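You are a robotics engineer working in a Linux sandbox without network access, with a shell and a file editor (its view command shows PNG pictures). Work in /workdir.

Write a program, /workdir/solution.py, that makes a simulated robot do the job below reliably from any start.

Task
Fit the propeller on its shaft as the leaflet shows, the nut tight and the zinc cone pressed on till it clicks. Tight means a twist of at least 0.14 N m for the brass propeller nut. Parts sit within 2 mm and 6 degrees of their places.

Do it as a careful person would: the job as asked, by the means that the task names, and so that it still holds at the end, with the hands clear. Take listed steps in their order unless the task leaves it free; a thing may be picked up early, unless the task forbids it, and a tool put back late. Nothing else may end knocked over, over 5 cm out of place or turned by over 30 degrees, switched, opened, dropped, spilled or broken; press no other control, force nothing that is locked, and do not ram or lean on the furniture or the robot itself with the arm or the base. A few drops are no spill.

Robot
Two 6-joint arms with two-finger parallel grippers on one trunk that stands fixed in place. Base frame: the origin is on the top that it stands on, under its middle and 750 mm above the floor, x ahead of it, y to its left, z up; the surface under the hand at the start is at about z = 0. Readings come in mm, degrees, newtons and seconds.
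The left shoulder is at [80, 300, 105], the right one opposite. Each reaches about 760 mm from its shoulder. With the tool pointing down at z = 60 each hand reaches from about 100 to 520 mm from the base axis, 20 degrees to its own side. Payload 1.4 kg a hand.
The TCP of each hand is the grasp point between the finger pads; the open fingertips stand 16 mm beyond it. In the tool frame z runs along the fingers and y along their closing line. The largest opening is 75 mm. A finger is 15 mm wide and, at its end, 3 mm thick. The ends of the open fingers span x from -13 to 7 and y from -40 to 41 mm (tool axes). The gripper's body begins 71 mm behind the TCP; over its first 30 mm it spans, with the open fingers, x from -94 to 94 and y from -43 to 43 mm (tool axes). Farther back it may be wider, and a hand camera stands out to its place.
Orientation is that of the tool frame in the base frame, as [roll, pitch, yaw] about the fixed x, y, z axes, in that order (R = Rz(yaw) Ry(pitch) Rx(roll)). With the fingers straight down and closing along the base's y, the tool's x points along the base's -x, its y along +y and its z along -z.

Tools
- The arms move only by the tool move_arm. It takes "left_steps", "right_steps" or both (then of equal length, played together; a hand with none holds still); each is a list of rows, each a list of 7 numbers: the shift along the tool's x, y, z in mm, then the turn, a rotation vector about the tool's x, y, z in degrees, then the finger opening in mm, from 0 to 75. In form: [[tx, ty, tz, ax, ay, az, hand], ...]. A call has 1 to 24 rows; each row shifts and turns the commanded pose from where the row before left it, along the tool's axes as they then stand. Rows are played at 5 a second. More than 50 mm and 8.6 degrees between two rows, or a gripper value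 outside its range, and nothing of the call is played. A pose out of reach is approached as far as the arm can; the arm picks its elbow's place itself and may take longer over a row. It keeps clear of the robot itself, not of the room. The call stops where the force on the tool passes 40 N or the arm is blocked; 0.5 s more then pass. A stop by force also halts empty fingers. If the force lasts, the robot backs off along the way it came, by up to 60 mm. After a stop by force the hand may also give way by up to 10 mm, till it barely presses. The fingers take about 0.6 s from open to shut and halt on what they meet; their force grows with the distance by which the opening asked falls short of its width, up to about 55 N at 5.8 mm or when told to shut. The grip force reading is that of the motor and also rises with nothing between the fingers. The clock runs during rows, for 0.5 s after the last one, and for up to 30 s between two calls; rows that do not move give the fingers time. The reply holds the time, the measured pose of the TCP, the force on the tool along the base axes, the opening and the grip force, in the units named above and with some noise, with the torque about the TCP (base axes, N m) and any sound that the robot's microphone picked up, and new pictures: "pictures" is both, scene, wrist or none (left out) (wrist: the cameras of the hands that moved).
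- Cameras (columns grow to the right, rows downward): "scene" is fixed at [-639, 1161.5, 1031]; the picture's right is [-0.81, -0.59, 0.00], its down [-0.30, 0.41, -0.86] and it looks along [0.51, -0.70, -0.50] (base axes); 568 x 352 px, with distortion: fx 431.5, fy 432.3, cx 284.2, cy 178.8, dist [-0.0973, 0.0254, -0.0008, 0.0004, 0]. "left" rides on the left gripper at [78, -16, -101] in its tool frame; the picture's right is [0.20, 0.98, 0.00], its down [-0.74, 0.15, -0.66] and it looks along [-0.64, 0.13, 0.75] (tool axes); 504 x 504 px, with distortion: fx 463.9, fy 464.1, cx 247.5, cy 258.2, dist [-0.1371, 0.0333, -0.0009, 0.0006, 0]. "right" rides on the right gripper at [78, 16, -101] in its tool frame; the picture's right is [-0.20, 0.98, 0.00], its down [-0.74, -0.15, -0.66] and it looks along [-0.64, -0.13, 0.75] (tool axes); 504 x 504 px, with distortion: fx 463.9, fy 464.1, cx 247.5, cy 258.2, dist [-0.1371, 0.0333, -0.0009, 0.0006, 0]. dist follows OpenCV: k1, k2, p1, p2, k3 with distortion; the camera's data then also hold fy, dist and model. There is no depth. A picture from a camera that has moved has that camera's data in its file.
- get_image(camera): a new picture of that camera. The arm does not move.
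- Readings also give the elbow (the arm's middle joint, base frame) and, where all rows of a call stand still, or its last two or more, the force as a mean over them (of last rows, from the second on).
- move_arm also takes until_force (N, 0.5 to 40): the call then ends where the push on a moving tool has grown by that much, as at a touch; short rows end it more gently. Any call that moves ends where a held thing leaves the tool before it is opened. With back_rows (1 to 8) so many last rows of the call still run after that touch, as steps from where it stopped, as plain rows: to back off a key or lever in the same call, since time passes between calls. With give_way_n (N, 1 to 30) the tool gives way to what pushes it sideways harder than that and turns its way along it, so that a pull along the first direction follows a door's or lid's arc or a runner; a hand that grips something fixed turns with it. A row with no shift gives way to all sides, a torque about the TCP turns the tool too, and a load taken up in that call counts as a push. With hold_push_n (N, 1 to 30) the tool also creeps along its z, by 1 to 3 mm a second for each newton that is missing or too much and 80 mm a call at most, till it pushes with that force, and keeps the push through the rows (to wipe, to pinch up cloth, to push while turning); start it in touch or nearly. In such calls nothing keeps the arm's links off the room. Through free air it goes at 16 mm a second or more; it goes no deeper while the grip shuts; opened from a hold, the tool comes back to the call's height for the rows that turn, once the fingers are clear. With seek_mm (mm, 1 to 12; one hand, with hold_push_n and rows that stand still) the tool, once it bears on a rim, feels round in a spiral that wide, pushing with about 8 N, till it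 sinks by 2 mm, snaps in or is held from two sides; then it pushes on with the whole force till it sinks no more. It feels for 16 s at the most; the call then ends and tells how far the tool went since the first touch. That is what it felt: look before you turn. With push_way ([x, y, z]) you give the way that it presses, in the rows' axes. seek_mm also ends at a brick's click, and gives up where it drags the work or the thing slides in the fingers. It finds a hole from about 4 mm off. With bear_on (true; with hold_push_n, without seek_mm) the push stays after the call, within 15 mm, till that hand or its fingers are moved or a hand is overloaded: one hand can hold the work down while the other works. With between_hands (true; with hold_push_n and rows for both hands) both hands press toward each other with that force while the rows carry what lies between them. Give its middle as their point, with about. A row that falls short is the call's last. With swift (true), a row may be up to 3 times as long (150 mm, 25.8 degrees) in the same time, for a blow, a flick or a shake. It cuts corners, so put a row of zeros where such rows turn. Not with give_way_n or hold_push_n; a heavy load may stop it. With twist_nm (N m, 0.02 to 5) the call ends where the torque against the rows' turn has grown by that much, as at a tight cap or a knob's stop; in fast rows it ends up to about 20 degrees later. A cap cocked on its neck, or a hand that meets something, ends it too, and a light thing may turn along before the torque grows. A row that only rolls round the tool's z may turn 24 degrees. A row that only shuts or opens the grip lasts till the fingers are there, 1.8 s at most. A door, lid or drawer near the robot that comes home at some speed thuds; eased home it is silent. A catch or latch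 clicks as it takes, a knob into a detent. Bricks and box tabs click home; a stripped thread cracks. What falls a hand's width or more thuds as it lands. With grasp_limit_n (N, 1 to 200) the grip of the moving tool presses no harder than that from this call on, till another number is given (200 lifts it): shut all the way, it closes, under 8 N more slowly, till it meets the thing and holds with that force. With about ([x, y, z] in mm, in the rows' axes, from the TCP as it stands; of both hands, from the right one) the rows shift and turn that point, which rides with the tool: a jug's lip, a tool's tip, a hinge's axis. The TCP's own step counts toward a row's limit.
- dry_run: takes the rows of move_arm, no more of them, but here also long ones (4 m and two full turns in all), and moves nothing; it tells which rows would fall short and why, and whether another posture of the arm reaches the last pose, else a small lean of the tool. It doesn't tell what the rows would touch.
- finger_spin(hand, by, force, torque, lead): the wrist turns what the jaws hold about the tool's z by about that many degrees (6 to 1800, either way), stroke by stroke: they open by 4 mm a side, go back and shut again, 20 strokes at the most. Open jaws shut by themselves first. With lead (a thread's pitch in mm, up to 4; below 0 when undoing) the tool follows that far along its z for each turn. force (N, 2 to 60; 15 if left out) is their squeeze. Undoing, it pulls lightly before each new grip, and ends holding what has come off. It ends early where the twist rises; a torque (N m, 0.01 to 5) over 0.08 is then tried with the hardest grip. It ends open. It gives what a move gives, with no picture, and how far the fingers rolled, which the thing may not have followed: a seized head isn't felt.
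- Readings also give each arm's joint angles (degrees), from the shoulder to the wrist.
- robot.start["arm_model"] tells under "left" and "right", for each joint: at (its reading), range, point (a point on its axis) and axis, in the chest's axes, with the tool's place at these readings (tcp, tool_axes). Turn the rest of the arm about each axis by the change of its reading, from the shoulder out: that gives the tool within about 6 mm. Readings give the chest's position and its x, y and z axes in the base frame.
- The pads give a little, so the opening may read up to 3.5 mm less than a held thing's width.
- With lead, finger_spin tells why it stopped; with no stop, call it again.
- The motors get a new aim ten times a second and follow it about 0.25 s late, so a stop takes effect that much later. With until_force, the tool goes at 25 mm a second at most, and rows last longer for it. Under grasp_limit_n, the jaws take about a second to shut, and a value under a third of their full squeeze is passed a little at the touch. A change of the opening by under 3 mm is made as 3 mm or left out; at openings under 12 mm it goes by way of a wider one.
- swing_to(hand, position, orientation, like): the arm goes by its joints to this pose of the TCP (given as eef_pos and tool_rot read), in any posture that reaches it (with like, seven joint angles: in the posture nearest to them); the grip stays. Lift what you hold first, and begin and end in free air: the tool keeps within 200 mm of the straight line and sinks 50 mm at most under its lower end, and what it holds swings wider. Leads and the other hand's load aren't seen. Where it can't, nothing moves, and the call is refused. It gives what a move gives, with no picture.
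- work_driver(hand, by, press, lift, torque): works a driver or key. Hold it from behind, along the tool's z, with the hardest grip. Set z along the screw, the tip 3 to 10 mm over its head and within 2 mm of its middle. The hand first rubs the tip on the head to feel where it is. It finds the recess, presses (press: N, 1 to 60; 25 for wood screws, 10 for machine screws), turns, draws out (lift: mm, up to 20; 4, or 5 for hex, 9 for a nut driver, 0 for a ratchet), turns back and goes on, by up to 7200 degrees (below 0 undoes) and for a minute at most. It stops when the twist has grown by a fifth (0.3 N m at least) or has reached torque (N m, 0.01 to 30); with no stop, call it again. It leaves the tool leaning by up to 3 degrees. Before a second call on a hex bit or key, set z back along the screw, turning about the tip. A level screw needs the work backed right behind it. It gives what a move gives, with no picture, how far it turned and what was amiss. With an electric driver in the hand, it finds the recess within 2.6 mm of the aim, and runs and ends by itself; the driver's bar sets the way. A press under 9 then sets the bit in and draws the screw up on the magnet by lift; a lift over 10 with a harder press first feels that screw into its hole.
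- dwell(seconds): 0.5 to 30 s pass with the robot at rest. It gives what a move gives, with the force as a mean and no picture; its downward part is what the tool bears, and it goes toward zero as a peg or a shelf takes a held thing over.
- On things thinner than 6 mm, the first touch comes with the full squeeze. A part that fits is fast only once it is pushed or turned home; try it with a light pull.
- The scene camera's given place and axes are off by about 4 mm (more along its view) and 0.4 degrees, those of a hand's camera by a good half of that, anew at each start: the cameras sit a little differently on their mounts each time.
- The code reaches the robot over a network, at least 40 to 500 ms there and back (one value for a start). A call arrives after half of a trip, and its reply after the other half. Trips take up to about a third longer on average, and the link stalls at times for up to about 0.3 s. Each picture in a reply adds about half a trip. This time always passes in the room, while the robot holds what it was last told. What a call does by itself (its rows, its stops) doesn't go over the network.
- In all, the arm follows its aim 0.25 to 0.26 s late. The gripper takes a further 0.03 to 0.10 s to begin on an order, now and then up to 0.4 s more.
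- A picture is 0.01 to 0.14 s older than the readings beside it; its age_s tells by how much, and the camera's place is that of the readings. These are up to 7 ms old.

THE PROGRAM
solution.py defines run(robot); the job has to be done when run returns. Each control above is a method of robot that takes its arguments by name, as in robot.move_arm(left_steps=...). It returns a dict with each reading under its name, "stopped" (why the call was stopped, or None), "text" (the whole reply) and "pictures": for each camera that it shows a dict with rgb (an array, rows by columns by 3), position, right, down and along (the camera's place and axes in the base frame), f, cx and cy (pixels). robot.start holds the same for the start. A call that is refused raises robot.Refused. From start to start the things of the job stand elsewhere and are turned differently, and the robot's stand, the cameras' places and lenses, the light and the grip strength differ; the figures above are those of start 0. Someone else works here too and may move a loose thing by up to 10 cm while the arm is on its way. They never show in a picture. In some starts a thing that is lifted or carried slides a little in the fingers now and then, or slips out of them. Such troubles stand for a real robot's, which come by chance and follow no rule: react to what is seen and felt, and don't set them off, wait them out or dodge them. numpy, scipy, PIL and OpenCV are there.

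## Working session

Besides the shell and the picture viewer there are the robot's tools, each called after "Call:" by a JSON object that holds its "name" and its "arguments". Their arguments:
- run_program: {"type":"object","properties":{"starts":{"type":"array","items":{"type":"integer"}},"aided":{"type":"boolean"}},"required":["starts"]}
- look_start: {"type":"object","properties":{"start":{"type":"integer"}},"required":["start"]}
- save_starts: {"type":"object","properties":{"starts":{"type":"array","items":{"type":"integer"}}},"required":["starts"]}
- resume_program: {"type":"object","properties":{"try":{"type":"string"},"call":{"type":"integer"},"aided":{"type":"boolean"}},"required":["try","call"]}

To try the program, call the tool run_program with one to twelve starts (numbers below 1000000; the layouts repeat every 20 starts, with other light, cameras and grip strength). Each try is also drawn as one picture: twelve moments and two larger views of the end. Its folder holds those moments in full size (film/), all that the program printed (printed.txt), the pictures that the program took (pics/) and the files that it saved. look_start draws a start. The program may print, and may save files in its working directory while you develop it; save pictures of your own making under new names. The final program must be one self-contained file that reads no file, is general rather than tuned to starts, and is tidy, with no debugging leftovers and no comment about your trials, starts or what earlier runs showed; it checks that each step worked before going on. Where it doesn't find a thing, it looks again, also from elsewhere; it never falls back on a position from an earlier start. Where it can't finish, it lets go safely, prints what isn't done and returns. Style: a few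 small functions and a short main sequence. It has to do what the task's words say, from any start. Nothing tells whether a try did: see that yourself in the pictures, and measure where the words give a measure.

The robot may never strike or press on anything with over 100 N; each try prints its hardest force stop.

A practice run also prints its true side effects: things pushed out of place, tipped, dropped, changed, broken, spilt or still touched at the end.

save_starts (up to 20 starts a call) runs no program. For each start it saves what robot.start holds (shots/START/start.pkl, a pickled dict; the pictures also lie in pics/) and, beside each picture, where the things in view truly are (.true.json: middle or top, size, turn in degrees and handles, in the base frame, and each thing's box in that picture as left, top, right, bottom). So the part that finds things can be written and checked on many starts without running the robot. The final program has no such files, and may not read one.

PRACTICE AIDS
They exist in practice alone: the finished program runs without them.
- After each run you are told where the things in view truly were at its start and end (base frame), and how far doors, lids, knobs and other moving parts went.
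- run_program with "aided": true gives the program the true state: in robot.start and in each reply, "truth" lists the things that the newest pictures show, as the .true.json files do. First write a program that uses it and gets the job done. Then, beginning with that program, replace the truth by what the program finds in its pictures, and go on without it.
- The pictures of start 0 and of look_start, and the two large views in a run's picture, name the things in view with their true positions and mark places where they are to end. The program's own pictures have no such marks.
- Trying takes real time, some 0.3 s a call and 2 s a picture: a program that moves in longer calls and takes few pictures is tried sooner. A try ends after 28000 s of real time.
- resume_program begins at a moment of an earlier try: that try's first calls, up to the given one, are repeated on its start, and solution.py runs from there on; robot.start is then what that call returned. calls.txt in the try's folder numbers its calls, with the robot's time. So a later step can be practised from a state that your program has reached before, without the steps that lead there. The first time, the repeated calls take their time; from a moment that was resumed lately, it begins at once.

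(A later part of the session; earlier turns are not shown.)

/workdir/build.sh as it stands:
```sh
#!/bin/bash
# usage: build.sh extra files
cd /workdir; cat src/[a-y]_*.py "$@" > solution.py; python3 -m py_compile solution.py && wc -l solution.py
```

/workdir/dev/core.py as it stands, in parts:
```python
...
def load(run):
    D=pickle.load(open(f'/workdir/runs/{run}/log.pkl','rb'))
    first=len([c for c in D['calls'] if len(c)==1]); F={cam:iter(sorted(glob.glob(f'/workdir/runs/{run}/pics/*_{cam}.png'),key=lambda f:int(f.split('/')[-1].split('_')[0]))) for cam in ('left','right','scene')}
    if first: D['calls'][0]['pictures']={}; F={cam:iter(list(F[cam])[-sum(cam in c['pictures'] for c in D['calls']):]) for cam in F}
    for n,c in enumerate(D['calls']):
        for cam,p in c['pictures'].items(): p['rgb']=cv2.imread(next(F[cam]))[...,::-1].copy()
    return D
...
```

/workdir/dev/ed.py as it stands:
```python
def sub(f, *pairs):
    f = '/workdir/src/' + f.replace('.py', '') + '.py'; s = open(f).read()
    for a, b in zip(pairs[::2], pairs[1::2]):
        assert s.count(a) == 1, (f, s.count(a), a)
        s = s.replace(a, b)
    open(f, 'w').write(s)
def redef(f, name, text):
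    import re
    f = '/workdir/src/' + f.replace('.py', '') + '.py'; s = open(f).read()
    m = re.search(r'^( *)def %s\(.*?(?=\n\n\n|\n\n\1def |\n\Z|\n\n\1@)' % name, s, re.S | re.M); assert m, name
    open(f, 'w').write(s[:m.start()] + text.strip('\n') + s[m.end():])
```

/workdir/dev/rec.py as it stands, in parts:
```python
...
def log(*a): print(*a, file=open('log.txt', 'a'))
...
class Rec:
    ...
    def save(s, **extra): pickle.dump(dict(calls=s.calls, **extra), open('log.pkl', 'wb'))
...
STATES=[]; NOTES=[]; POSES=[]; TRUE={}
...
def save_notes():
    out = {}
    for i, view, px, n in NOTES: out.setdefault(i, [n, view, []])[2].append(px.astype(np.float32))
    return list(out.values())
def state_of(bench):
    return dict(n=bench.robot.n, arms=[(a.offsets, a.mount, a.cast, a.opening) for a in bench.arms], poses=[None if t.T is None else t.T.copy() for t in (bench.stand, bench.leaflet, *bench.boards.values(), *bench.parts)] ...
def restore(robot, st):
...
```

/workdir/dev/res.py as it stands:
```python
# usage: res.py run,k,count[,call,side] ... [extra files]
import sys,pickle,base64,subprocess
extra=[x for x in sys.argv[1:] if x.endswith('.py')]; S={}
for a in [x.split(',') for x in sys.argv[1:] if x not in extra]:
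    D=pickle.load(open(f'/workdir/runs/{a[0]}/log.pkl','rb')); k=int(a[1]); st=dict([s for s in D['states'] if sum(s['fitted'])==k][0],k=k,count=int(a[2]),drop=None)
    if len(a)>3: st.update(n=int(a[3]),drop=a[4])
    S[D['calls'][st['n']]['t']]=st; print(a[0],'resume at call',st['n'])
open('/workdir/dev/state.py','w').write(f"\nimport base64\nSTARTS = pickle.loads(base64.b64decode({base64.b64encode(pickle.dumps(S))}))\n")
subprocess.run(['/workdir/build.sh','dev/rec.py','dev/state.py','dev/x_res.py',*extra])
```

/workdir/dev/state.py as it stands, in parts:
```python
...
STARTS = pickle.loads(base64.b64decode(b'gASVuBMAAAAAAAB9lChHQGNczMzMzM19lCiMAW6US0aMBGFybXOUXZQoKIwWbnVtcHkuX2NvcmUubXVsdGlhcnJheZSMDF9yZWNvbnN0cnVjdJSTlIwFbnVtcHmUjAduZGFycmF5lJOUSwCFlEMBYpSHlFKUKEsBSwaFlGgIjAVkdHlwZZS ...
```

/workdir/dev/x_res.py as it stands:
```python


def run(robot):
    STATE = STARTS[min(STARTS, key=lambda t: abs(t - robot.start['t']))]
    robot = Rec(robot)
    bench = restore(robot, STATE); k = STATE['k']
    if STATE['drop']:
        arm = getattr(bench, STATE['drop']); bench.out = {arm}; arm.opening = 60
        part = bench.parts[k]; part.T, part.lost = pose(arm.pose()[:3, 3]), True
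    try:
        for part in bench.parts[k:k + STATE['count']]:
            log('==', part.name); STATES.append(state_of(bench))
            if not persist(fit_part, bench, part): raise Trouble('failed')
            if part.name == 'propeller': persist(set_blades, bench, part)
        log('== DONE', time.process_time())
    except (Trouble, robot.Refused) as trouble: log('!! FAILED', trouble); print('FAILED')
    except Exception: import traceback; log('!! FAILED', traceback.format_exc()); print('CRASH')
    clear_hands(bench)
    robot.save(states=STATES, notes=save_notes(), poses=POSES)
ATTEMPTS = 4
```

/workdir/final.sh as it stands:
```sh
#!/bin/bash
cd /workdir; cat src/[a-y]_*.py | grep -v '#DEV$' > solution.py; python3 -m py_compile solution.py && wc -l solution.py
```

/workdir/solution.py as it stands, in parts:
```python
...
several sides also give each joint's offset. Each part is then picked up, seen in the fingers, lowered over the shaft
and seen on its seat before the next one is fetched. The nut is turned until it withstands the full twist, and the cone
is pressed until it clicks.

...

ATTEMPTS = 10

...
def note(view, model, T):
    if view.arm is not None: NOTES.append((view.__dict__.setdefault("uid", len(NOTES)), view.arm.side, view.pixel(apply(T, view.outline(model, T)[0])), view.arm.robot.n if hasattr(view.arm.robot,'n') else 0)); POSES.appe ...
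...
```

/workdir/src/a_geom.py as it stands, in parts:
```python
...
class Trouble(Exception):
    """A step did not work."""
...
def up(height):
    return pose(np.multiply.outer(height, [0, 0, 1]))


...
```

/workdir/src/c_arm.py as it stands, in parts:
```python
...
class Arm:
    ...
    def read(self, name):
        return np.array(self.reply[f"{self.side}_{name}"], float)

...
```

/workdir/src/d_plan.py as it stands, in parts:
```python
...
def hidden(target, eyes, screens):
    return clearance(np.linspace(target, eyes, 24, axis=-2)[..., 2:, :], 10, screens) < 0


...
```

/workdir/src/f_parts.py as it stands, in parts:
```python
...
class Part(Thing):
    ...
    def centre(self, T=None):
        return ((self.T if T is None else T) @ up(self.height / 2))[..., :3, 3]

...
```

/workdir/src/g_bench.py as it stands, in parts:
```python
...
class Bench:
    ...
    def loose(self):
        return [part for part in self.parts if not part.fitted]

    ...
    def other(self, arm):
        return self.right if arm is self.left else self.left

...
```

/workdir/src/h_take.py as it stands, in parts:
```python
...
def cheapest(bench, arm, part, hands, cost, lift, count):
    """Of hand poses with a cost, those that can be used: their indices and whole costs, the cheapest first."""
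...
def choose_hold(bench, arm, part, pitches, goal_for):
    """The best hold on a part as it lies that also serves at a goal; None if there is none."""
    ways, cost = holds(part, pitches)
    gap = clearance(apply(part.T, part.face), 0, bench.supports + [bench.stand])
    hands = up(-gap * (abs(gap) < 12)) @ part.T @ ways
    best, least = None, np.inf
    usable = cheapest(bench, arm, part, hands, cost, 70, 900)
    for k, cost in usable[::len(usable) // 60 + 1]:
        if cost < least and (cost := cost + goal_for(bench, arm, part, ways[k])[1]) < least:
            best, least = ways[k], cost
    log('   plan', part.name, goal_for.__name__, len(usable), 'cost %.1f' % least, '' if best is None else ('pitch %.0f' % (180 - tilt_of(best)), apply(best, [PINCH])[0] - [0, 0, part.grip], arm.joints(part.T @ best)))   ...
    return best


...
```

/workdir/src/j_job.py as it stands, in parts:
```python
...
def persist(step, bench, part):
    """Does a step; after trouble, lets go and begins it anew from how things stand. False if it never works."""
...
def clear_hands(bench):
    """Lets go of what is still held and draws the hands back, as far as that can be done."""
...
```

View /workdir/pics/m.png

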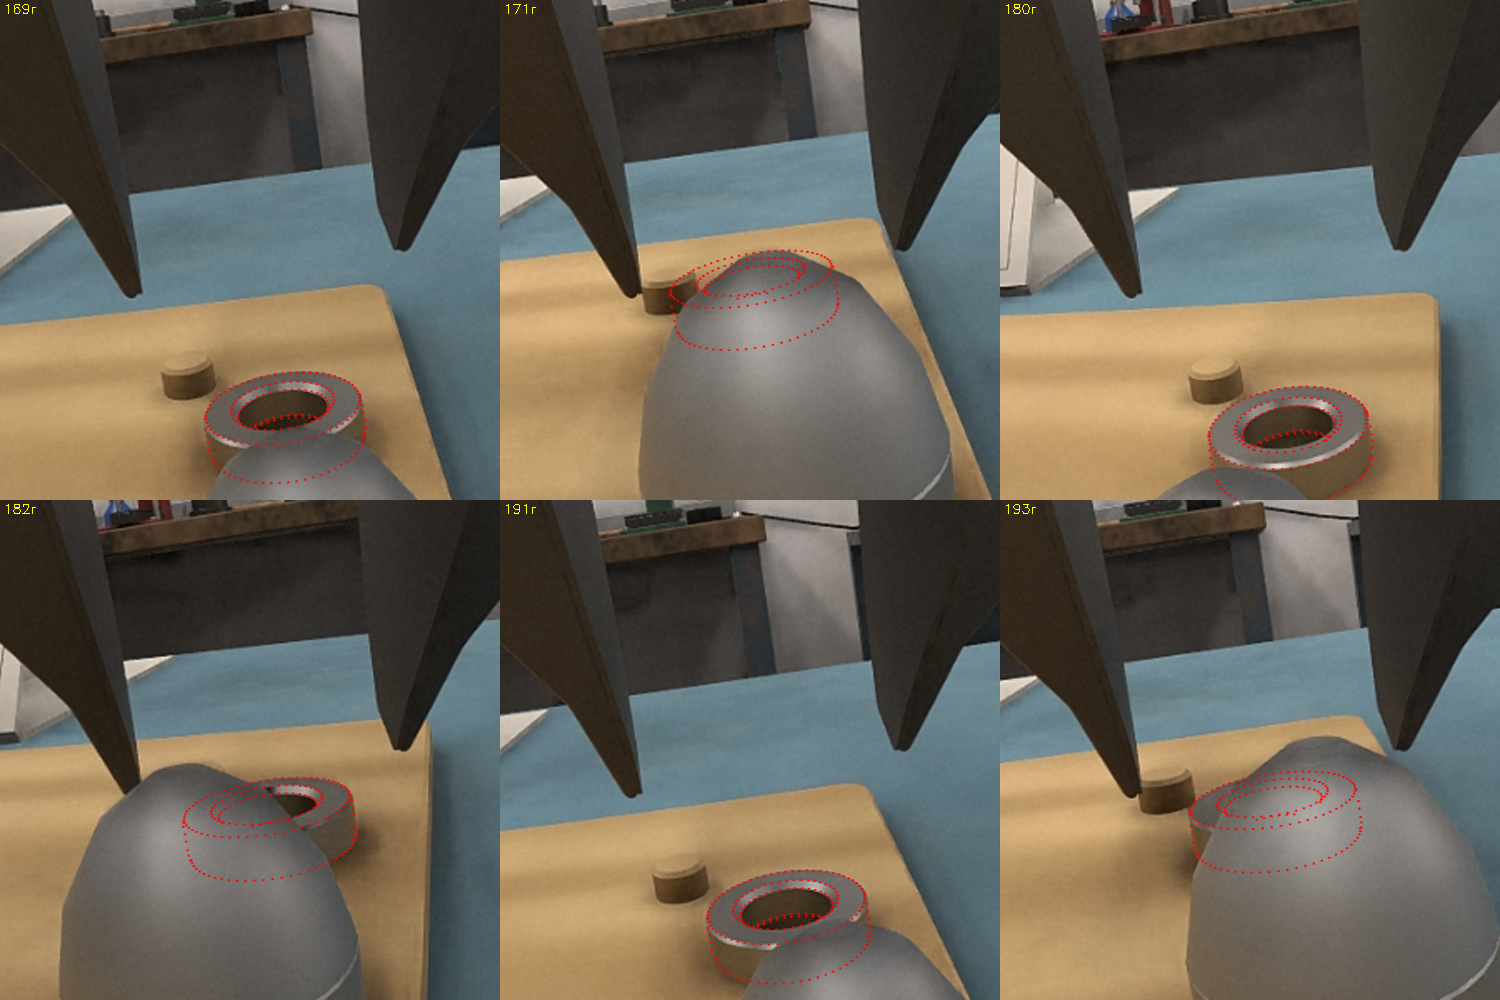

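```bash
cd /workdir; python3 - <<'E'
exec(open('/workdir/dev/ed.py').read())
sub('h_take','''    best, least = None, np.inf
    usable = cheapest(bench, arm, part, hands, cost, 70, 900)
''','''    tall = [other for other in bench.loose() if other.height > 20 and other is not part]
    cost = cost + 3 * hidden(part.centre(), (up(12) @ hands @ arm.mount)[:, :3, 3], tall)
    best, least = None, np.inf
    usable = cheapest(bench, arm, part, hands, cost, 70, 900)
''')
E
cat > dev/x_blade.py <<'E'


def run(robot):
    global BLADES_ON_LEAFLET
    STATE = STARTS[min(STARTS, key=lambda t: abs(t - robot.start['t']))]
    robot = Rec(robot)
    bench = restore(robot, STATE); k = STATE['k']
    try:
        persist(set_blades, bench, bench.parts[1])
        for part in bench.parts[k:k + STATE['count']]:
            log('==', part.name); STATES.append(state_of(bench))
            if not persist(fit_part, bench, part): raise Trouble('failed')
            if part in bench.parts[1:5]:
                BLADES_ON_LEAFLET = 130 if part.name == 'spacer' else 90
                persist(set_blades, bench, bench.parts[1])
        log('== DONE', time.process_time())
    except (Trouble, robot.Refused) as trouble: log('!! FAILED', trouble); print('FAILED')
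    except Exception: import traceback; log('!! FAILED', traceback.format_exc()); print('CRASH')
    clear_hands(bench)
    robot.save(states=STATES, notes=save_notes(), poses=POSES)
E
python3 dev/res.py 050_start141,3,4 dev/x_blade.py
```

```text
1725 solution.py
050_start141 resume at call 164
```

Call:
{"name": "resume_program", "arguments": {"try": "050_start141", "call": 164, "aided": true}}

```text
start 141: the program ran to its end; ended at 844 s after 285 calls; force stops 0; side effects: none; picture: runs/051_start141/film.png
truly, at the start (base frame, mm): propeller shaft stand middle [323.0, 145.0, 80.0], turned 7.0 degrees; brass thrust washer middle [399.0, -139.0, 14.0], turned 118.0 degrees; white propeller middle [375.0, 345.0, 37.0], turned -8.0 degrees; steel spacer middle [356.0, -218.0, 13.0], turned -125.0 degrees; dark lock washer middle [285.0, -55.0, 18.0], turned -90.0 degrees; brass propeller nut middle [179.0, -31.0, 12.0], turned -90.0 degrees; zinc nose cone middle [299.0, -224.0, 25.0], turned -43.0 degrees; propeller board middle [315.0, 375.0, 11.0], turned -90.0 degrees; hardware board middle [315.0, -125.0, 11.0], turned -90.0 degrees; propeller leaflet middle [585.0, 125.0, 133.0], turned -90.0 degrees; used spark plug middle [260.0, -545.0, 45.0], turned -180.0 degrees; used spark plug middle [224.0, -545.0, 45.0], turned -180.0 degrees; spark plug block middle [224.0, -545.0, 15.0], turned -180.0 degrees; plug tester hood middle [468.0, -650.0, 127.0], turned to -0.0 degrees (shut 0.0, open 100.0); spark plug tester middle [445.0, -650.0, 68.0], turned -90.0 degrees; spark plug tester test key middle [384.0, -672.0, 50.0], slid to -0.0 (shut 0.0, open 2.0)
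truly, at the end (base frame, mm): propeller shaft stand middle [323.0, 145.0, 80.0], turned 7.0 degrees; white propeller middle [332.0, 140.0, 87.0], turned 8.0 degrees; orange drive sleeve middle [323.0, 145.0, 98.0], turned -82.0 degrees; steel spacer middle [323.0, 145.0, 128.0], turned -105.0 degrees; dark lock washer middle [323.0, 145.0, 133.0], turned -114.0 degrees; brass propeller nut middle [323.0, 145.0, 140.0], turned 0.0 degrees; zinc nose cone middle [323.0, 145.0, 164.0], turned 28.0 degrees; propeller board middle [315.0, 375.0, 11.0], turned -90.0 degrees; used spark plug middle [224.0, -545.0, 45.0], turned -180.0 degrees; used spark plug middle [260.0, -545.0, 45.0], turned -180.0 degrees; spark plug block middle [224.0, -545.0, 15.0], turned -180.0 degrees; hardware board middle [315.0, -119.0, 11.0], turned -90.0 degrees; spark plug tester test key middle [384.0, -672.0, 50.0], slid to -0.0 (shut 0.0, open 2.0); plug tester hood middle [468.0, -650.0, 127.0], turned to -0.0 degrees (shut 0.0, open 100.0); spark plug tester middle [445.0, -650.0, 68.0], turned -90.0 degrees; propeller leaflet middle [585.0, 125.0, 133.0], turned -90.0 degrees
truly, parts that move: plug tester hood turns from 0 (shut) to 100 (open) degrees: -0 at the start, -0 to -0 on the way, -0 at the end; spark plug tester test key slides from 0 (shut) to 2 (open) mm: -0 at the start, -0 to -0 on the way, -0 at the end
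```

```bash
cd /workdir; grep "^==\|blades\|turned .* of\|strokes\|TROUBLE\|plan \|track \(spacer\|lock\|nut\|cone\)\|on shaft\|at grasp" runs/051_start141/log.txt | cut -c1-170 | grep -v "on shaft nut" | head -70; python3 - <<'E'
import pickle
D=pickle.load(open('/workdir/runs/051_start141/log.pkl','rb')); last=None
for n,c in enumerate(D['calls']):
    for t in c.get('truth',[]):
        if 'hardware board' in t['name'] and t['centre']!=last: last=t['centre']; print(n,last)
E
```

```text
   blades score 0.76 yaw 88.6 wrong 0.17 true [ 9. -7. 59.] tilt 0 yaw -3.0
   strokes left pitch 30 -87.89127868812209 32.108721311877915
   on shaft sleeve [-0.3 -1.   0.5  0.3 -0.8  2.6] score 0.45 true [ 0.   0.  71.5] tilt 0 yaw -93.0
   blades score 0.50 yaw 88.9 wrong 0.15 true [ 9. -7. 59.] tilt 0 yaw -3.0
   blades lack 9.9 true [ 9. -7. 59.] tilt 0 yaw -3.0 7.0
   turned 9 of 10 52.6 [0.9 0.1 3. ]
   on shaft sleeve [ -0.1  -0.8  -0.2   0.3  -0.7 -23.4] score 0.42 true [ 0.   0.  71.5] tilt 0 yaw -84.0
   blades score 0.50 yaw 98.5 wrong 0.15 true [10. -6. 59.] tilt 0 yaw 6.0
   blades lack 0.3 true [10. -6. 59.] tilt 0 yaw 6.0 7.0
== spacer
   track spacer [ 369.9 -212.3    8.6] tilt 0 score 0.66
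   track cone [ 313.4 -220.4   21.2] tilt 2 score 0.81
   plan spacer seat_for 336 cost 3.4 ('pitch 40', array([0., 0., 0.]), array([  7.1,  -5.6, 140.1,  14.1, -21.4, -31.2]))
   track spacer [ 371.4 -213.     7.6] tilt 1 score 0.53
   track spacer [ 371.6 -212.5    7.7] tilt 2 score 0.55
   at grasp, miss [-1.1  0.1 -0.7]
   on shaft spacer [ 0.2 -0.4  0.  -0.5  1.  -0.5] score 0.64 true [  1.   0. 124.] tilt 0 yaw -106.0
   blades score 0.74 yaw 98.2 wrong 0.18 true [10. -6. 59.] tilt 0 yaw 6.0
   strokes left pitch 30 -87.89127868812209 32.108721311877915
   on shaft spacer [  0.1   0.6   0.    0.3   1.2 -21.5] score 0.59 true [  1.   0. 124.] tilt 0 yaw -106.0
   blades score 0.50 yaw 98.6 wrong 0.17 true [10. -6. 59.] tilt 0 yaw 6.0
   blades lack 40.2 true [10. -6. 59.] tilt 0 yaw 6.0 7.0
   turned 39 of 40 52.7 [-1.9  1.5  2. ]
   on shaft spacer [-0.6  0.2  0.2  0.3  0.9 23.2] score 0.56 true [  0.   0. 124.] tilt 0 yaw -67.0
   blades score 0.65 yaw 137.3 wrong 0.14 true [11.  2. 59.] tilt 0 yaw 45.0
   blades lack 1.5 true [11.  2. 59.] tilt 0 yaw 45.0 7.0
== lock washer
   track lock washer [296.4 -49.6  18.1] tilt 1 score 0.73
   track nut [188.8 -29.1  11.2] tilt 35 score 0.72
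   plan lock washer seat_for 324 cost 2.4 ('pitch 45', array([0., 0., 0.]), array([ 46.9,  -7.2, 143.8,   1.7,   3.4,   0.1]))
   track lock washer [295.1 -50.   17.7] tilt 1 score 0.60
   track lock washer [294.6 -49.7  17.3] tilt 1 score 0.61
   at grasp, miss [ 0.  -1.8 -0.9]
   on shaft lock washer [ 0.  -0.4  0.1  0.4  0.3  0.4] score 0.66 true [  1.    1.  131.8] tilt 0 yaw -77.0
   blades score 0.69 yaw 136.5 wrong 0.24 true [11.  2. 59.] tilt 0 yaw 45.0
   strokes left pitch 30 -87.89127868812209 32.108721311877915
   on shaft lock washer [-1.1  0.1  0.5 -0.2  0.4 -2. ] score 0.55 true [  1.    1.  131.8] tilt 0 yaw -77.0
   blades score 0.67 yaw 137.3 wrong 0.16 true [11.  2. 59.] tilt 0 yaw 45.0
   blades lack -38.5 true [11.  2. 59.] tilt 0 yaw 45.0 7.0
   turned -38 of -38 52.6 [-1.8  0.  -0.2]
   on shaft lock washer [ -0.1   0.2   0.2   0.7  -1.2 -18.2] score 0.51 true [  0.    0.  131.8] tilt 0 yaw -114.0
   blades score 0.48 yaw 100.1 wrong 0.17 true [ 9. -5. 59.] tilt 0 yaw 8.0
   blades lack -1.3 true [ 9. -5. 59.] tilt 0 yaw 8.0 7.0
== nut
   track nut [190.6 -26.   13.7] tilt 34 score 0.75
   plan nut seat_for 12 cost 3.3 ('pitch 40', array([0., 0., 0.]), array([ 67.6,  -4.6, 133.6,  37.6,  -8.3, -91.6]))
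   track nut [192.3 -23.8  15. ] tilt 35 score 0.76
   track nut [192.  -23.8  14.9] tilt 35 score 0.91
   at grasp, miss [-0.6  0.3 -0.4]
   strokes left pitch 30 -87.89127868812209 32.108721311877915
== cone
   track cone [ 314.4 -219.7   21.3] tilt 2 score 0.76
   plan cone seat_for 341 cost 2.9 ('pitch 40', array([0., 0., 0.]), array([ 27.5, -17.9, 148.9,  20.3,  25.6,  31.4]))
   track cone [ 311.9 -217.2   23.9] tilt 2 score 0.49
   track cone [ 312.3 -216.7   23.7] tilt 1 score 0.51
   at grasp, miss [ 0.8 -1.  -0.1]
   on shaft cone [ 0.3 -0.   0.9  0.3  0.3 -0.4] score 0.73 true [  0.    0.  147.9] tilt 0 yaw 28.0
== DONE 21.125807035
0 [315.0, -125.0, 11.0]
428 [315.0, -119.0, 11.0]
```

```bash
cd /workdir; python3 - <<'E'
exec(open('/workdir/dev/ed.py').read())
sub('a_geom','''and seen on its seat before the next one is fetched. The nut is turned until it withstands the full twist, and the cone
is pressed until it clicks.''','''and seen on its seat before the next one is fetched. The blades are set as on the leaflet, the nut is turned until it
withstands the full twist, and the cone is pressed until it clicks.''')
E
./final.sh; awk 'length>120' solution.py | wc -l; grep -c "DEV\|note(\|truth" solution.py; cp solution.py dev/final_052.py; md5sum solution.py
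```

```text
1596 solution.py
0
0
7f51e4baa18c07594ac8a7a8cb514a57  solution.py
```

Call:
{"name": "run_program", "arguments": {"starts": [145,146,147,148,149]}}

```text
start 145: the program ran to its end; ended at 687 s after 395 calls; force stops 0; side effects: none; picture: runs/052_start145/film.png
truly, at the start (base frame, mm): propeller shaft stand middle [211.0, 52.0, 80.0], turned -69.0 degrees; brass thrust washer middle [422.0, -108.0, 14.0], turned 165.0 degrees; white propeller middle [330.0, 303.0, 37.0], turned -90.0 degrees; orange drive sleeve middle [351.0, -166.0, 36.0], turned 16.0 degrees; steel spacer middle [226.0, -112.0, 13.0], turned -166.0 degrees; dark lock washer middle [296.0, -118.0, 18.0], turned -90.0 degrees; brass propeller nut middle [358.0, -289.0, 15.0], turned -12.0 degrees; zinc nose cone middle [417.0, -284.0, 25.0], turned 10.0 degrees; propeller board middle [327.0, 312.0, 11.0], turned -90.0 degrees; hardware board middle [326.0, -188.0, 11.0], turned -90.0 degrees; propeller leaflet middle [590.0, 60.0, 133.0], turned -89.0 degrees; spark plug tester middle [445.0, -700.0, 68.0], turned -90.0 degrees
truly, at the end (base frame, mm): propeller shaft stand middle [211.0, 52.0, 80.0], turned -69.0 degrees; white propeller middle [208.0, 42.0, 87.0], turned -71.0 degrees; orange drive sleeve middle [211.0, 52.0, 97.0], turned 110.0 degrees; steel spacer middle [212.0, 52.0, 128.0], turned -165.0 degrees; dark lock washer middle [212.0, 52.0, 133.0], turned -67.0 degrees; brass propeller nut middle [211.0, 52.0, 140.0], turned 170.0 degrees; zinc nose cone middle [211.0, 52.0, 164.0], turned 72.0 degrees; propeller board middle [326.0, 312.0, 11.0], turned -90.0 degrees; hardware board middle [326.0, -188.0, 11.0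], turned -90.0 degrees; used spark plug middle [260.0, -595.0, 45.0], turned -180.0 degrees; spark plug block middle [224.0, -595.0, 15.0], turned -180.0 degrees; spark plug tester test key middle [384.0, -722.0, 50.0], slid to -0.0 (shut 0.0, open 2.0); plug tester hood middle [468.0, -700.0, 127.0], turned to -0.0 degrees (shut 0.0, open 100.0)
truly, parts that move: plug tester hood turns from 0 (shut) to 100 (open) degrees: -0 at the start, -0 to -0 on the way, -0 at the end; spark plug tester test key slides from 0 (shut) to 2 (open) mm: -0 at the start, -0 to -0 on the way, -0 at the end
cone: the cone is not where it was

start 146: the program ran to its end; ended at 986 s after 527 calls; force stops 0; side effects: none; picture: runs/052_start146/film.png
truly, at the start (base frame, mm): propeller shaft stand middle [168.0, 109.0, 80.0], turned 173.0 degrees; white propeller middle [269.0, 366.0, 37.0], turned -90.0 degrees; orange drive sleeve middle [394.0, 24.0, 16.0], turned 54.0 degrees; steel spacer middle [287.0, -65.0, 13.0], turned -4.0 degrees; dark lock washer middle [235.0, -55.0, 18.0], turned -90.0 degrees; brass propeller nut middle [145.0, -94.0, 15.0], turned 81.0 degrees; zinc nose cone middle [329.0, -243.0, 25.0], turned 98.0 degrees; propeller board middle [265.0, 375.0, 11.0], turned -90.0 degrees; propeller leaflet middle [535.0, 125.0, 133.0], turned -90.0 degrees; hardware board middle [265.0, -125.0, 11.0], turned -90.0 degrees; spark plug tester middle [395.0, -650.0, 68.0], turned -90.0 degrees
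truly, at the end (base frame, mm): propeller shaft stand middle [168.0, 109.0, 80.0], turned 173.0 degrees; white propeller middle [160.0, 115.0, 87.0], turned 172.0 degrees; orange drive sleeve middle [168.0, 108.0, 97.0], turned -8.0 degrees; steel spacer middle [168.0, 109.0, 128.0], turned 14.0 degrees; dark lock washer middle [168.0, 109.0, 133.0], turned -77.0 degrees; brass propeller nut middle [168.0, 109.0, 140.0], turned -122.0 degrees; zinc nose cone middle [168.0, 109.0, 164.0], turned 151.0 degrees; propeller board middle [265.0, 375.0, 11.0], turned -90.0 degrees; used spark plug middle [210.0, -545.0, 45.0], turned -180.0 degrees; used spark plug middle [174.0, -545.0, 45.0], turned -180.0 degrees; spark plug block middle [174.0, -545.0, 15.0], turned -180.0 degrees; hardware board middle [265.0, -125.0, 11.0], turned -90.0 degrees; plug tester hood middle [418.0, -650.0, 127.0], turned to -0.0 degrees (shut 0.0, open 100.0); spark plug tester test key middle [334.0, -672.0, 50.0], slid to -0.0 (shut 0.0, open 2.0); spark plug tester middle [395.0, -650.0, 68.0], turned -90.0 degrees; propeller leaflet middle [535.0, 125.0, 133.0], turned -90.0 degrees
truly, parts that move: plug tester hood turns from 0 (shut) to 100 (open) degrees: -0 at the start, -0 to -0 on the way, -0 at the end; spark plug tester test key slides from 0 (shut) to 2 (open) mm: -0 at the start, -0 to -0 on the way, -0 at the end

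start 147: the program ran to its end; ended at 762 s after 405 calls; force stops 0; side effects: none; picture: runs/052_start147/film.png
truly, at the start (base frame, mm): propeller shaft stand middle [303.0, 86.0, 80.0], turned 161.0 degrees; brass thrust washer middle [452.0, -199.0, 11.0], turned -143.0 degrees; white propeller middle [319.0, 316.0, 37.0], turned -90.0 degrees; orange drive sleeve middle [214.0, -143.0, 36.0], turned -121.0 degrees; steel spacer middle [430.0, -288.0, 13.0], turned 0.0 degrees; dark lock washer middle [285.0, -105.0, 18.0], turned -90.0 degrees; brass propeller nut middle [301.0, -292.0, 15.0], turned 10.0 degrees; zinc nose cone middle [205.0, -70.0, 25.0], turned 128.0 degrees; propeller board middle [315.0, 325.0, 11.0], turned -90.0 degrees; hardware board middle [315.0, -175.0, 11.0], turned -90.0 degrees; propeller leaflet middle [582.0, 77.0, 133.0], turned -88.0 degrees; used spark plug middle [260.0, -595.0, 45.0], turned -180.0 degrees; spark plug block middle [224.0, -595.0, 15.0], turned -180.0 degrees; plug tester hood middle [468.0, -700.0, 127.0], turned to -0.0 degrees (shut 0.0, open 100.0); spark plug tester middle [445.0, -700.0, 68.0], turned -90.0 degrees; spark plug tester test key middle [384.0, -722.0, 50.0], slid to -0.0 (shut 0.0, open 2.0)
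truly, at the end (base frame, mm): propeller shaft stand middle [303.0, 86.0, 80.0], turned 161.0 degrees; white propeller middle [298.0, 96.0, 87.0], turned 160.0 degrees; orange drive sleeve middle [303.0, 87.0, 97.0], turned -110.0 degrees; steel spacer middle [304.0, 87.0, 128.0], turned 55.0 degrees; dark lock washer middle [304.0, 87.0, 133.0], turned -77.0 degrees; brass propeller nut middle [303.0, 86.0, 140.0], turned -136.0 degrees; propeller board middle [315.0, 325.0, 11.0], turned -90.0 degrees; hardware board middle [315.0, -175.0, 11.0], turned -90.0 degrees; used spark plug middle [260.0, -595.0, 45.0], turned -180.0 degrees; spark plug block middle [224.0, -595.0, 15.0], turned -180.0 degrees; spark plug tester test key middle [384.0, -722.0, 50.0], slid to -0.0 (shut 0.0, open 2.0); plug tester hood middle [468.0, -700.0, 127.0], turned to -0.0 degrees (shut 0.0, open 100.0); spark plug tester middle [445.0, -700.0, 68.0], turned -90.0 degrees
truly, parts that move: plug tester hood turns from 0 (shut) to 100 (open) degrees: -0 at the start, -0 to -0 on the way, -0 at the end; spark plug tester test key slides from 0 (shut) to 2 (open) mm: -0 at the start, -0 to -0 on the way, -0 at the end

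start 148: the program ran to its end; ended at 787 s after 435 calls; force stops 0; side effects: none; picture: runs/052_start148/film.png
truly, at the start (base frame, mm): propeller shaft stand middle [319.0, 45.0, 80.0], turned -10.0 degrees; brass thrust washer middle [358.0, -126.0, 14.0], turned -143.0 degrees; white propeller middle [319.0, 266.0, 37.0], turned -90.0 degrees; orange drive sleeve middle [482.0, -380.0, 18.0], turned -163.0 degrees; steel spacer middle [331.0, -218.0, 13.0], turned -164.0 degrees; dark lock washer middle [285.0, -155.0, 18.0], turned -90.0 degrees; brass propeller nut middle [208.0, -158.0, 15.0], turned 120.0 degrees; zinc nose cone middle [456.0, -136.0, 21.0], turned -122.0 degrees; propeller board middle [315.0, 275.0, 11.0], turned -90.0 degrees; hardware board middle [315.0, -225.0, 11.0], turned -90.0 degrees; propeller leaflet middle [585.0, 25.0, 133.0], turned -90.0 degrees; used spark plug middle [224.0, -645.0, 45.0], turned -180.0 degrees; spark plug block middle [224.0, -645.0, 15.0], turned -180.0 degrees
truly, at the end (base frame, mm): propeller shaft stand middle [319.0, 45.0, 80.0], turned -10.0 degrees; white propeller middle [327.0, 37.0, 87.0], turned -12.0 degrees; orange drive sleeve middle [319.0, 44.0, 97.0], turned -103.0 degrees; steel spacer middle [319.0, 45.0, 128.0], turned -142.0 degrees; dark lock washer middle [319.0, 45.0, 133.0], turned -73.0 degrees; brass propeller nut middle [319.0, 45.0, 140.0], turned -82.0 degrees; zinc nose cone middle [319.0, 45.0, 164.0], turned -84.0 degrees; propeller board middle [314.0, 276.0, 11.0], turned -90.0 degrees; hardware board middle [315.0, -225.0, 11.0], turned -90.0 degrees; used spark plug middle [224.0, -645.0, 45.0], turned -180.0 degrees; used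 spark plug middle [260.0, -645.0, 45.0], turned -180.0 degrees; spark plug block middle [224.0, -645.0, 15.0], turned -180.0 degrees
truly, parts that move: plug tester hood turns from 0 (shut) to 100 (open) degrees: -0 at the start, -0 to -0 on the way, -0 at the end

start 149: the program ran to its end; ended at 1847 s after 1038 calls; force stops 0; side effects: none; picture: runs/052_start149/film.png
truly, at the start (base frame, mm): propeller shaft stand middle [173.0, -76.0, 80.0], turned -79.0 degrees; brass thrust washer middle [365.0, -406.0, 14.0], turned -141.0 degrees; white propeller middle [280.0, 164.0, 37.0], turned -91.0 degrees; orange drive sleeve middle [399.0, -326.0, 36.0], turned 104.0 degrees; steel spacer middle [332.0, -338.0, 13.0], turned 23.0 degrees; dark lock washer middle [242.0, -257.0, 18.0], turned -91.0 degrees; brass propeller nut middle [390.0, -204.0, 13.0], turned -41.0 degrees; zinc nose cone middle [309.0, -485.0, 14.0], turned -61.0 degrees; hardware board middle [271.0, -327.0, 11.0], turned -91.0 degrees; propeller board middle [276.0, 173.0, 11.0], turned -91.0 degrees; propeller leaflet middle [535.0, -75.0, 133.0], turned -90.0 degrees
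truly, at the end (base frame, mm): propeller shaft stand middle [173.0, -76.0, 80.0], turned -79.0 degrees; white propeller middle [168.0, -86.0, 87.0], turned -80.0 degrees; orange drive sleeve middle [173.0, -76.0, 98.0], turned -171.0 degrees; steel spacer middle [173.0, -76.0, 128.0], turned 91.0 degrees; dark lock washer middle [173.0, -75.0, 133.0], turned -74.0 degrees; brass propeller nut middle [266.0, -108.0, 13.0], turned -34.0 degrees; zinc nose cone middle [309.0, -485.0, 14.0], turned -61.0 degrees; hardware board middle [271.0, -327.0, 11.0], turned -91.0 degrees; propeller board middle [276.0, 173.0, 11.0], turned -91.0 degrees; used spark plug middle [210.0, -745.0, 45.0], turned -180.0 degrees; used spark plug middle [174.0, -745.0, 45.0], turned -180.0 degrees; spark plug block middle [174.0, -745.0, 15.0], turned -180.0 degrees; propeller leaflet middle [535.0, -75.0, 133.0], turned -90.0 degrees
truly, parts that move: plug tester hood turns from 0 (shut) to 100 (open) degrees: -0 at the start, -0 to -0 on the way, -0 at the end
lock washer: stopped in row 1 (right hand): the held thing left the tool; the commanded pose is now the measured one
nut: stopped in row 4 (right hand): the held thing left the tool; the commanded pose is now the measured one
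nut: the nut could not be taken well
nut: the nut could not be taken well
nut: the nut could not be taken well
nut: the nut could not be taken well
nut: the nut could not be taken well
nut: the nut could not be taken well
nut: the nut could not be taken well
nut: the nut could not be taken well
nut: the nut could not be taken well
Stopped: the nut could not be fitted. Not fitted: nut, cone.
```

View /workdir/runs/052_start149/film.png

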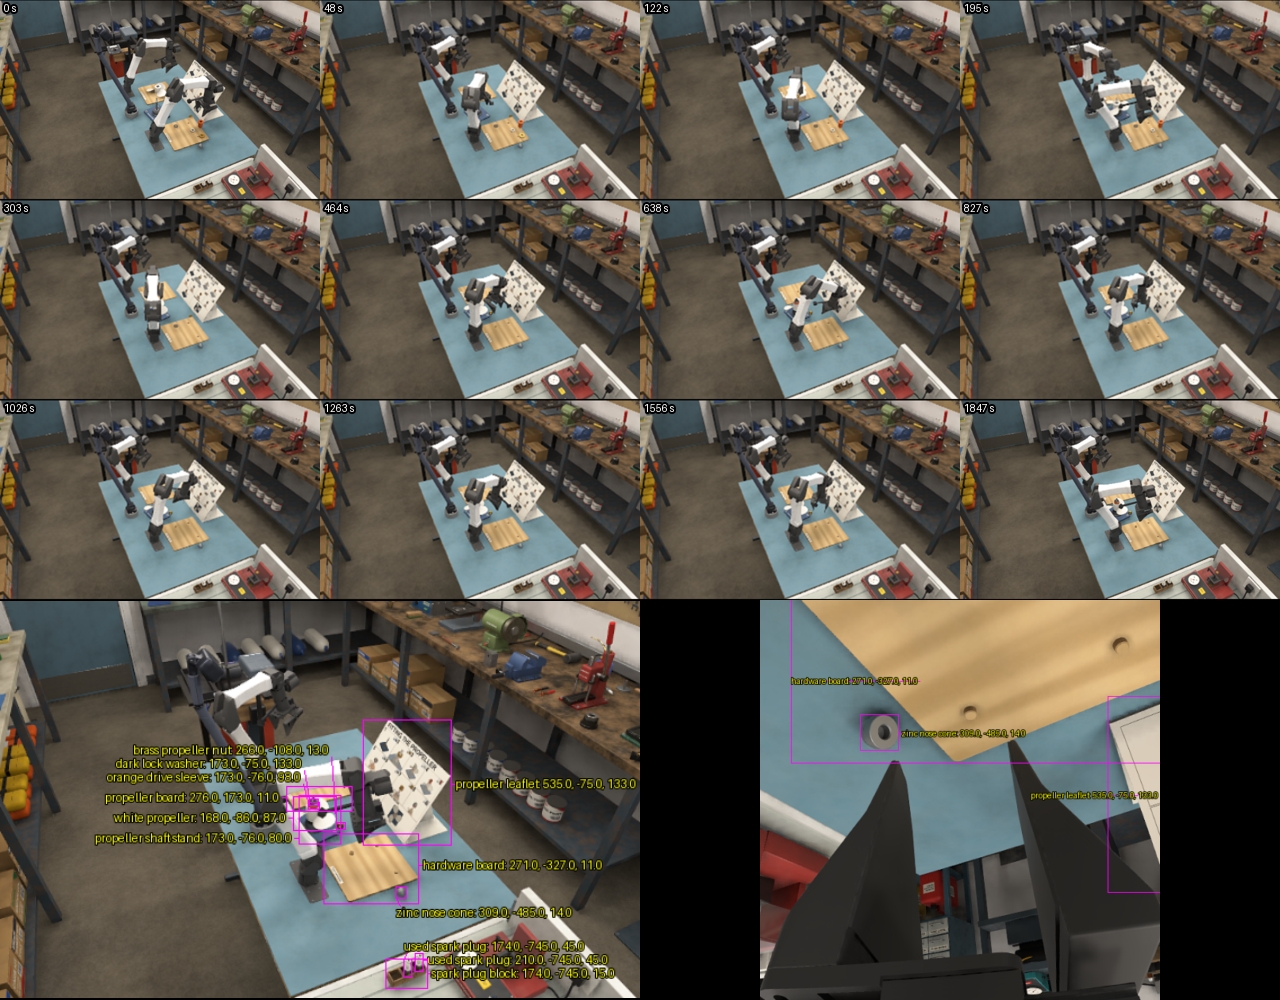

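```bash
cd /workdir; ls runs/052_start147/film runs/052_start147/pics | tail -5; head -c 600 runs/052_start149/calls.txt; echo; grep -n "left the tool" runs/052_start149/calls.txt | cut -c1-200; ls runs/052_start149/pics | wc -l; ls runs/052_start149/pics | sed -n '150,156p'; python3 - <<'E'
import glob,cv2,numpy as np
f=sorted(glob.glob('/workdir/runs/052_start147/pics/*_right.png')+glob.glob('/workdir/runs/052_start147/pics/*_left.png'),key=lambda f:int(f.split('/')[-1].split('_')[0]))[-2:]
g=sorted(glob.glob('/workdir/runs/052_start147/film/*'))
print(f,g[-3:])
ims=[cv2.imread(x)[::-1,::-1] for x in f]; e=cv2.imread(g[-1]); e=cv2.resize(e,None,fx=504/e.shape[0],fy=504/e.shape[0])
cv2.imwrite('/workdir/pics/n.png',np.hstack(ims[-1:]+[e]))
E
```

```text
436_right.png
438_right.json
438_right.png
452_right.json
452_right.png
1 3.2 s move_arm
2 4.9 s move_arm
3 6.1 s move_arm
4 8.2 s move_arm
5 9.0 s move_arm
6 10.9 s move_arm
7 11.7 s move_arm
8 13.5 s move_arm
9 14.3 s move_arm
10 16.6 s move_arm
11 17.3 s move_arm
12 18.9 s move_arm
13 19.6 s move_arm
14 22.0 s move_arm
15 22.7 s move_arm
16 25.1 s move_arm
17 25.9 s move_arm
18 29.9 s move_arm
19 30.6 s move_arm
20 32.9 s move_arm
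21 33.7 s move_arm
22 35.1 s move_arm
23 35.9 s move_arm
24 38.2 s move_arm
25 41.2 s move_arm
26 42.0 s move_arm
27 44.0 s move_arm
28 44.8 s move_arm
29 47.9 s move_arm
30 48.6 s move_arm
31 52.1 s move_arm
32 52.8 s move_arm
33 55.
504
181_right.png
183_right.json
183_right.png
187_right.json
187_right.png
189_right.json
189_right.png
['/workdir/runs/052_start147/pics/438_right.png', '/workdir/runs/052_start147/pics/452_right.png'] ['/workdir/runs/052_start147/film/09_491s.png', '/workdir/runs/052_start147/film/10_678s.png', '/workdir/runs/052_start147/film/11_762s.png']
```

View /workdir/pics/n.png

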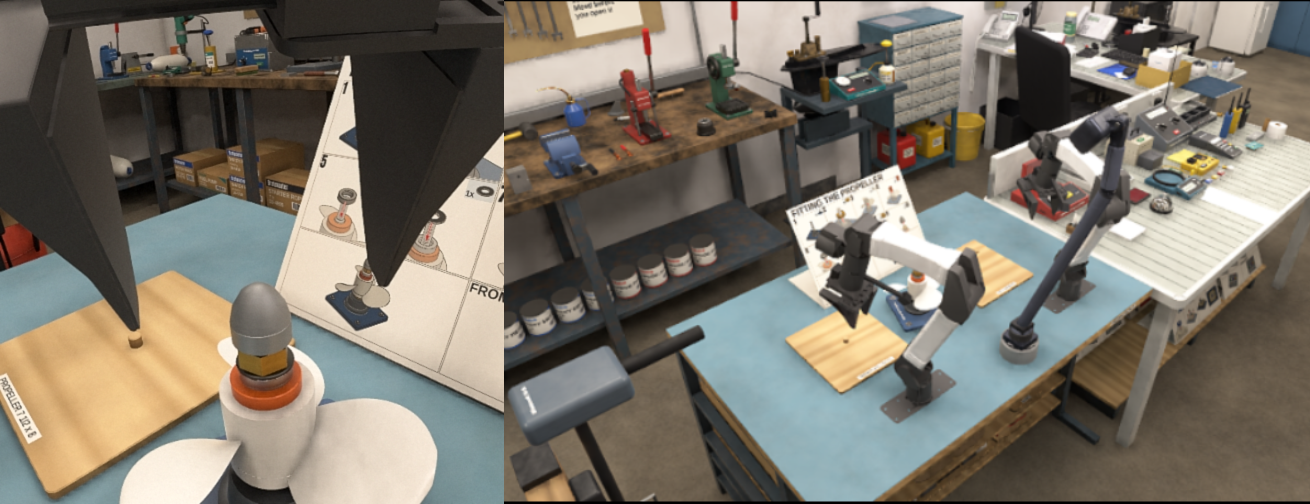

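```bash
cd /workdir; cat > dev/pv.py <<'E'
import glob,cv2,numpy as np,sys
run,a,n=sys.argv[1],int(sys.argv[2]),int(sys.argv[3]); step=int(sys.argv[4]) if len(sys.argv)>4 else 1
F=sorted([f for f in glob.glob(f'/workdir/runs/{run}/pics/*.png') if 'scene' not in f],key=lambda f:int(f.split('/')[-1].split('_')[0]))
F=[f for f in F if int(f.split('/')[-1].split('_')[0])>=a][::step][:n]; ims=[]
for f in F:
    im=cv2.resize(np.ascontiguousarray(cv2.imread(f)[::-1,::-1][60:]),(300,264),interpolation=cv2.INTER_AREA); cv2.putText(im,f.split('/')[-1][:-4],(3,13),0,.45,(0,255,255),1); ims.append(im)
ims+=[0*ims[0]]*(-len(ims)%5)
cv2.imwrite('/workdir/pics/m.png',np.vstack([np.hstack(ims[k:k+5]) for k in range(0,len(ims),5)]))
E
ls runs/052_start149/pics | grep png | sort -n | tr '\n' ' ' | sed 's/_right.png/r/g; s/_left.png/l/g' | cut -c1-1200; cat runs/052_start149/pics/300_*.json 2>/dev/null | head -c 600; python3 dev/pv.py 052_start149 250 20
```

```text
000l 000r 000_scene.png 006l 008l 011l 013l 016l 018l 021l 024l 026l 029l 033r 035r 038r 040r 043r 045r 048r 051r 053r 055r 058r 061r 064r 067r 071r 075r 078r 093r 096l 100l 102l 107l 111l 113l 127l 129l 134r 135r 144r 146r 150r 153r 156r 160r 163r 166r 179r 181r 183r 187r 189r 193r 196r 198r 211r 213r 215r 218r 220r 224r 228r 230r 233r 235r 240r 244r 246r 258r 260r 262r 264r 267r 269r 274r 278r 280r 282r 288r 295r 297r 303r 310r 313r 318r 325r 328r 333r 340r 343r 348r 355r 358r 363r 372r 375r 380r 387r 389r 395r 402r 404r 410r 417r 419r 424r 432r 434r 439r 446r 449r 454r 463r 465r 471r 478r 480r 485r 493r 495r 500r 507r 509r 515r 522r 524r 529r 537r 539r 544r 552r 554r 559r 567r 569r 574r 581r 583r 589r 596r 598r 603r 610r 612r 618r 625r 627r 632r 641r 643r 649r 656r 658r 663r 670r 672r 678r 685r 687r 692r 699r 701r 706r 714r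 716r 721r 730r 732r 737r 745r 747r 752r 759r 761r 766r 773r 775r 781r 788r 790r 795r 802r 804r 809r 819r 821r 826r 833r 835r 840r 847r 849r 855r 862r 864r 869r 876r 878r 883r 890r 892r 898r 906r 908r 910r 912r 914r 919r 926r 928r 933r 941r 943r 948r 955r 957r 962r 969r 971r 973r 975r 977r 982r 990r 992r 997r 1006r 1008r 1013r 1020r 1022r 1027r 1034r 1036r 103
```

View /workdir/pics/m.png

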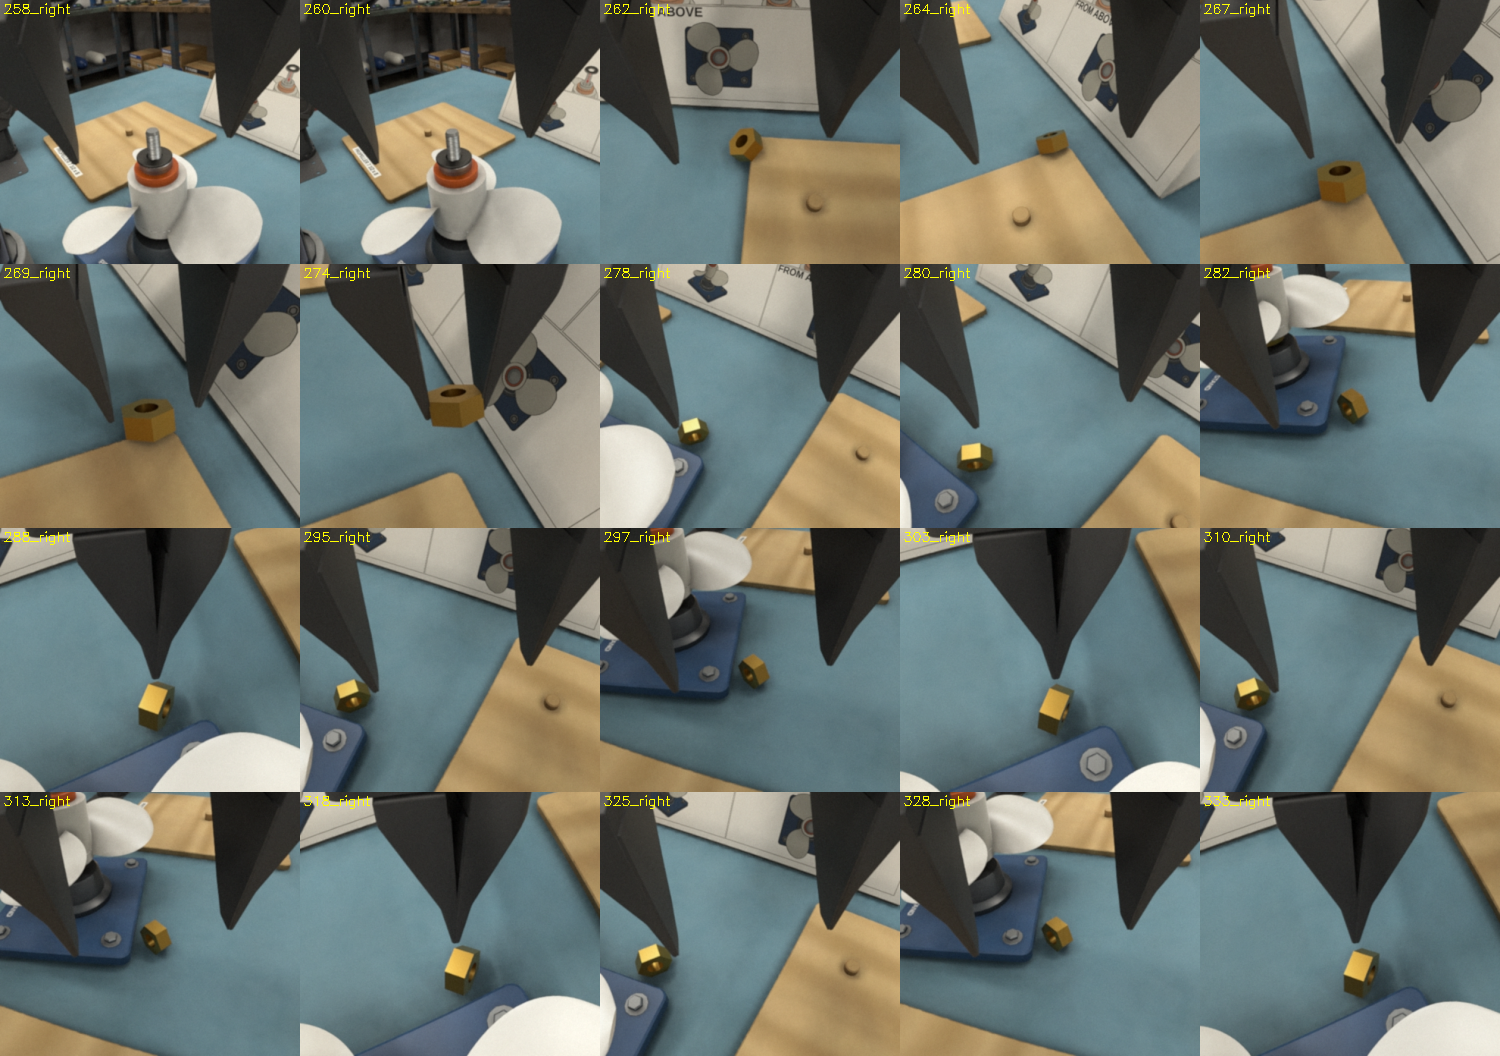

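```bash
cd /workdir; ./build.sh dev/rec.py; sed -i 's/^ATTEMPTS = 10/ATTEMPTS = 3/' solution.py; sed -n '272,296p' runs/052_start149/calls.txt | tr '\n' ';'
```

```text
1682 solution.py
272 434.7 s move_arm;273 438.2 s move_arm;274 439.0 s move_arm;275 441.3 s move_arm;276 445.3 s move_arm;277 446.3 s move_arm;278 447.5 s move_arm;279 448.3 s move_arm;280 449.7 s move_arm;281 451.5 s move_arm;282 455.8 s move_arm;283 457.0 s move_arm;284 457.8 s move_arm;285 459.9 s move_arm;286 460.6 s move_arm;287 463.9 s move_arm;288 464.7 s move_arm;289 467.1 s move_arm;290 471.1 s move_arm;291 472.1 s move_arm;292 473.2 s move_arm;293 474.0 s move_arm;294 475.6 s move_arm;295 477.0 s move_arm;296 481.6 s move_arm;
```

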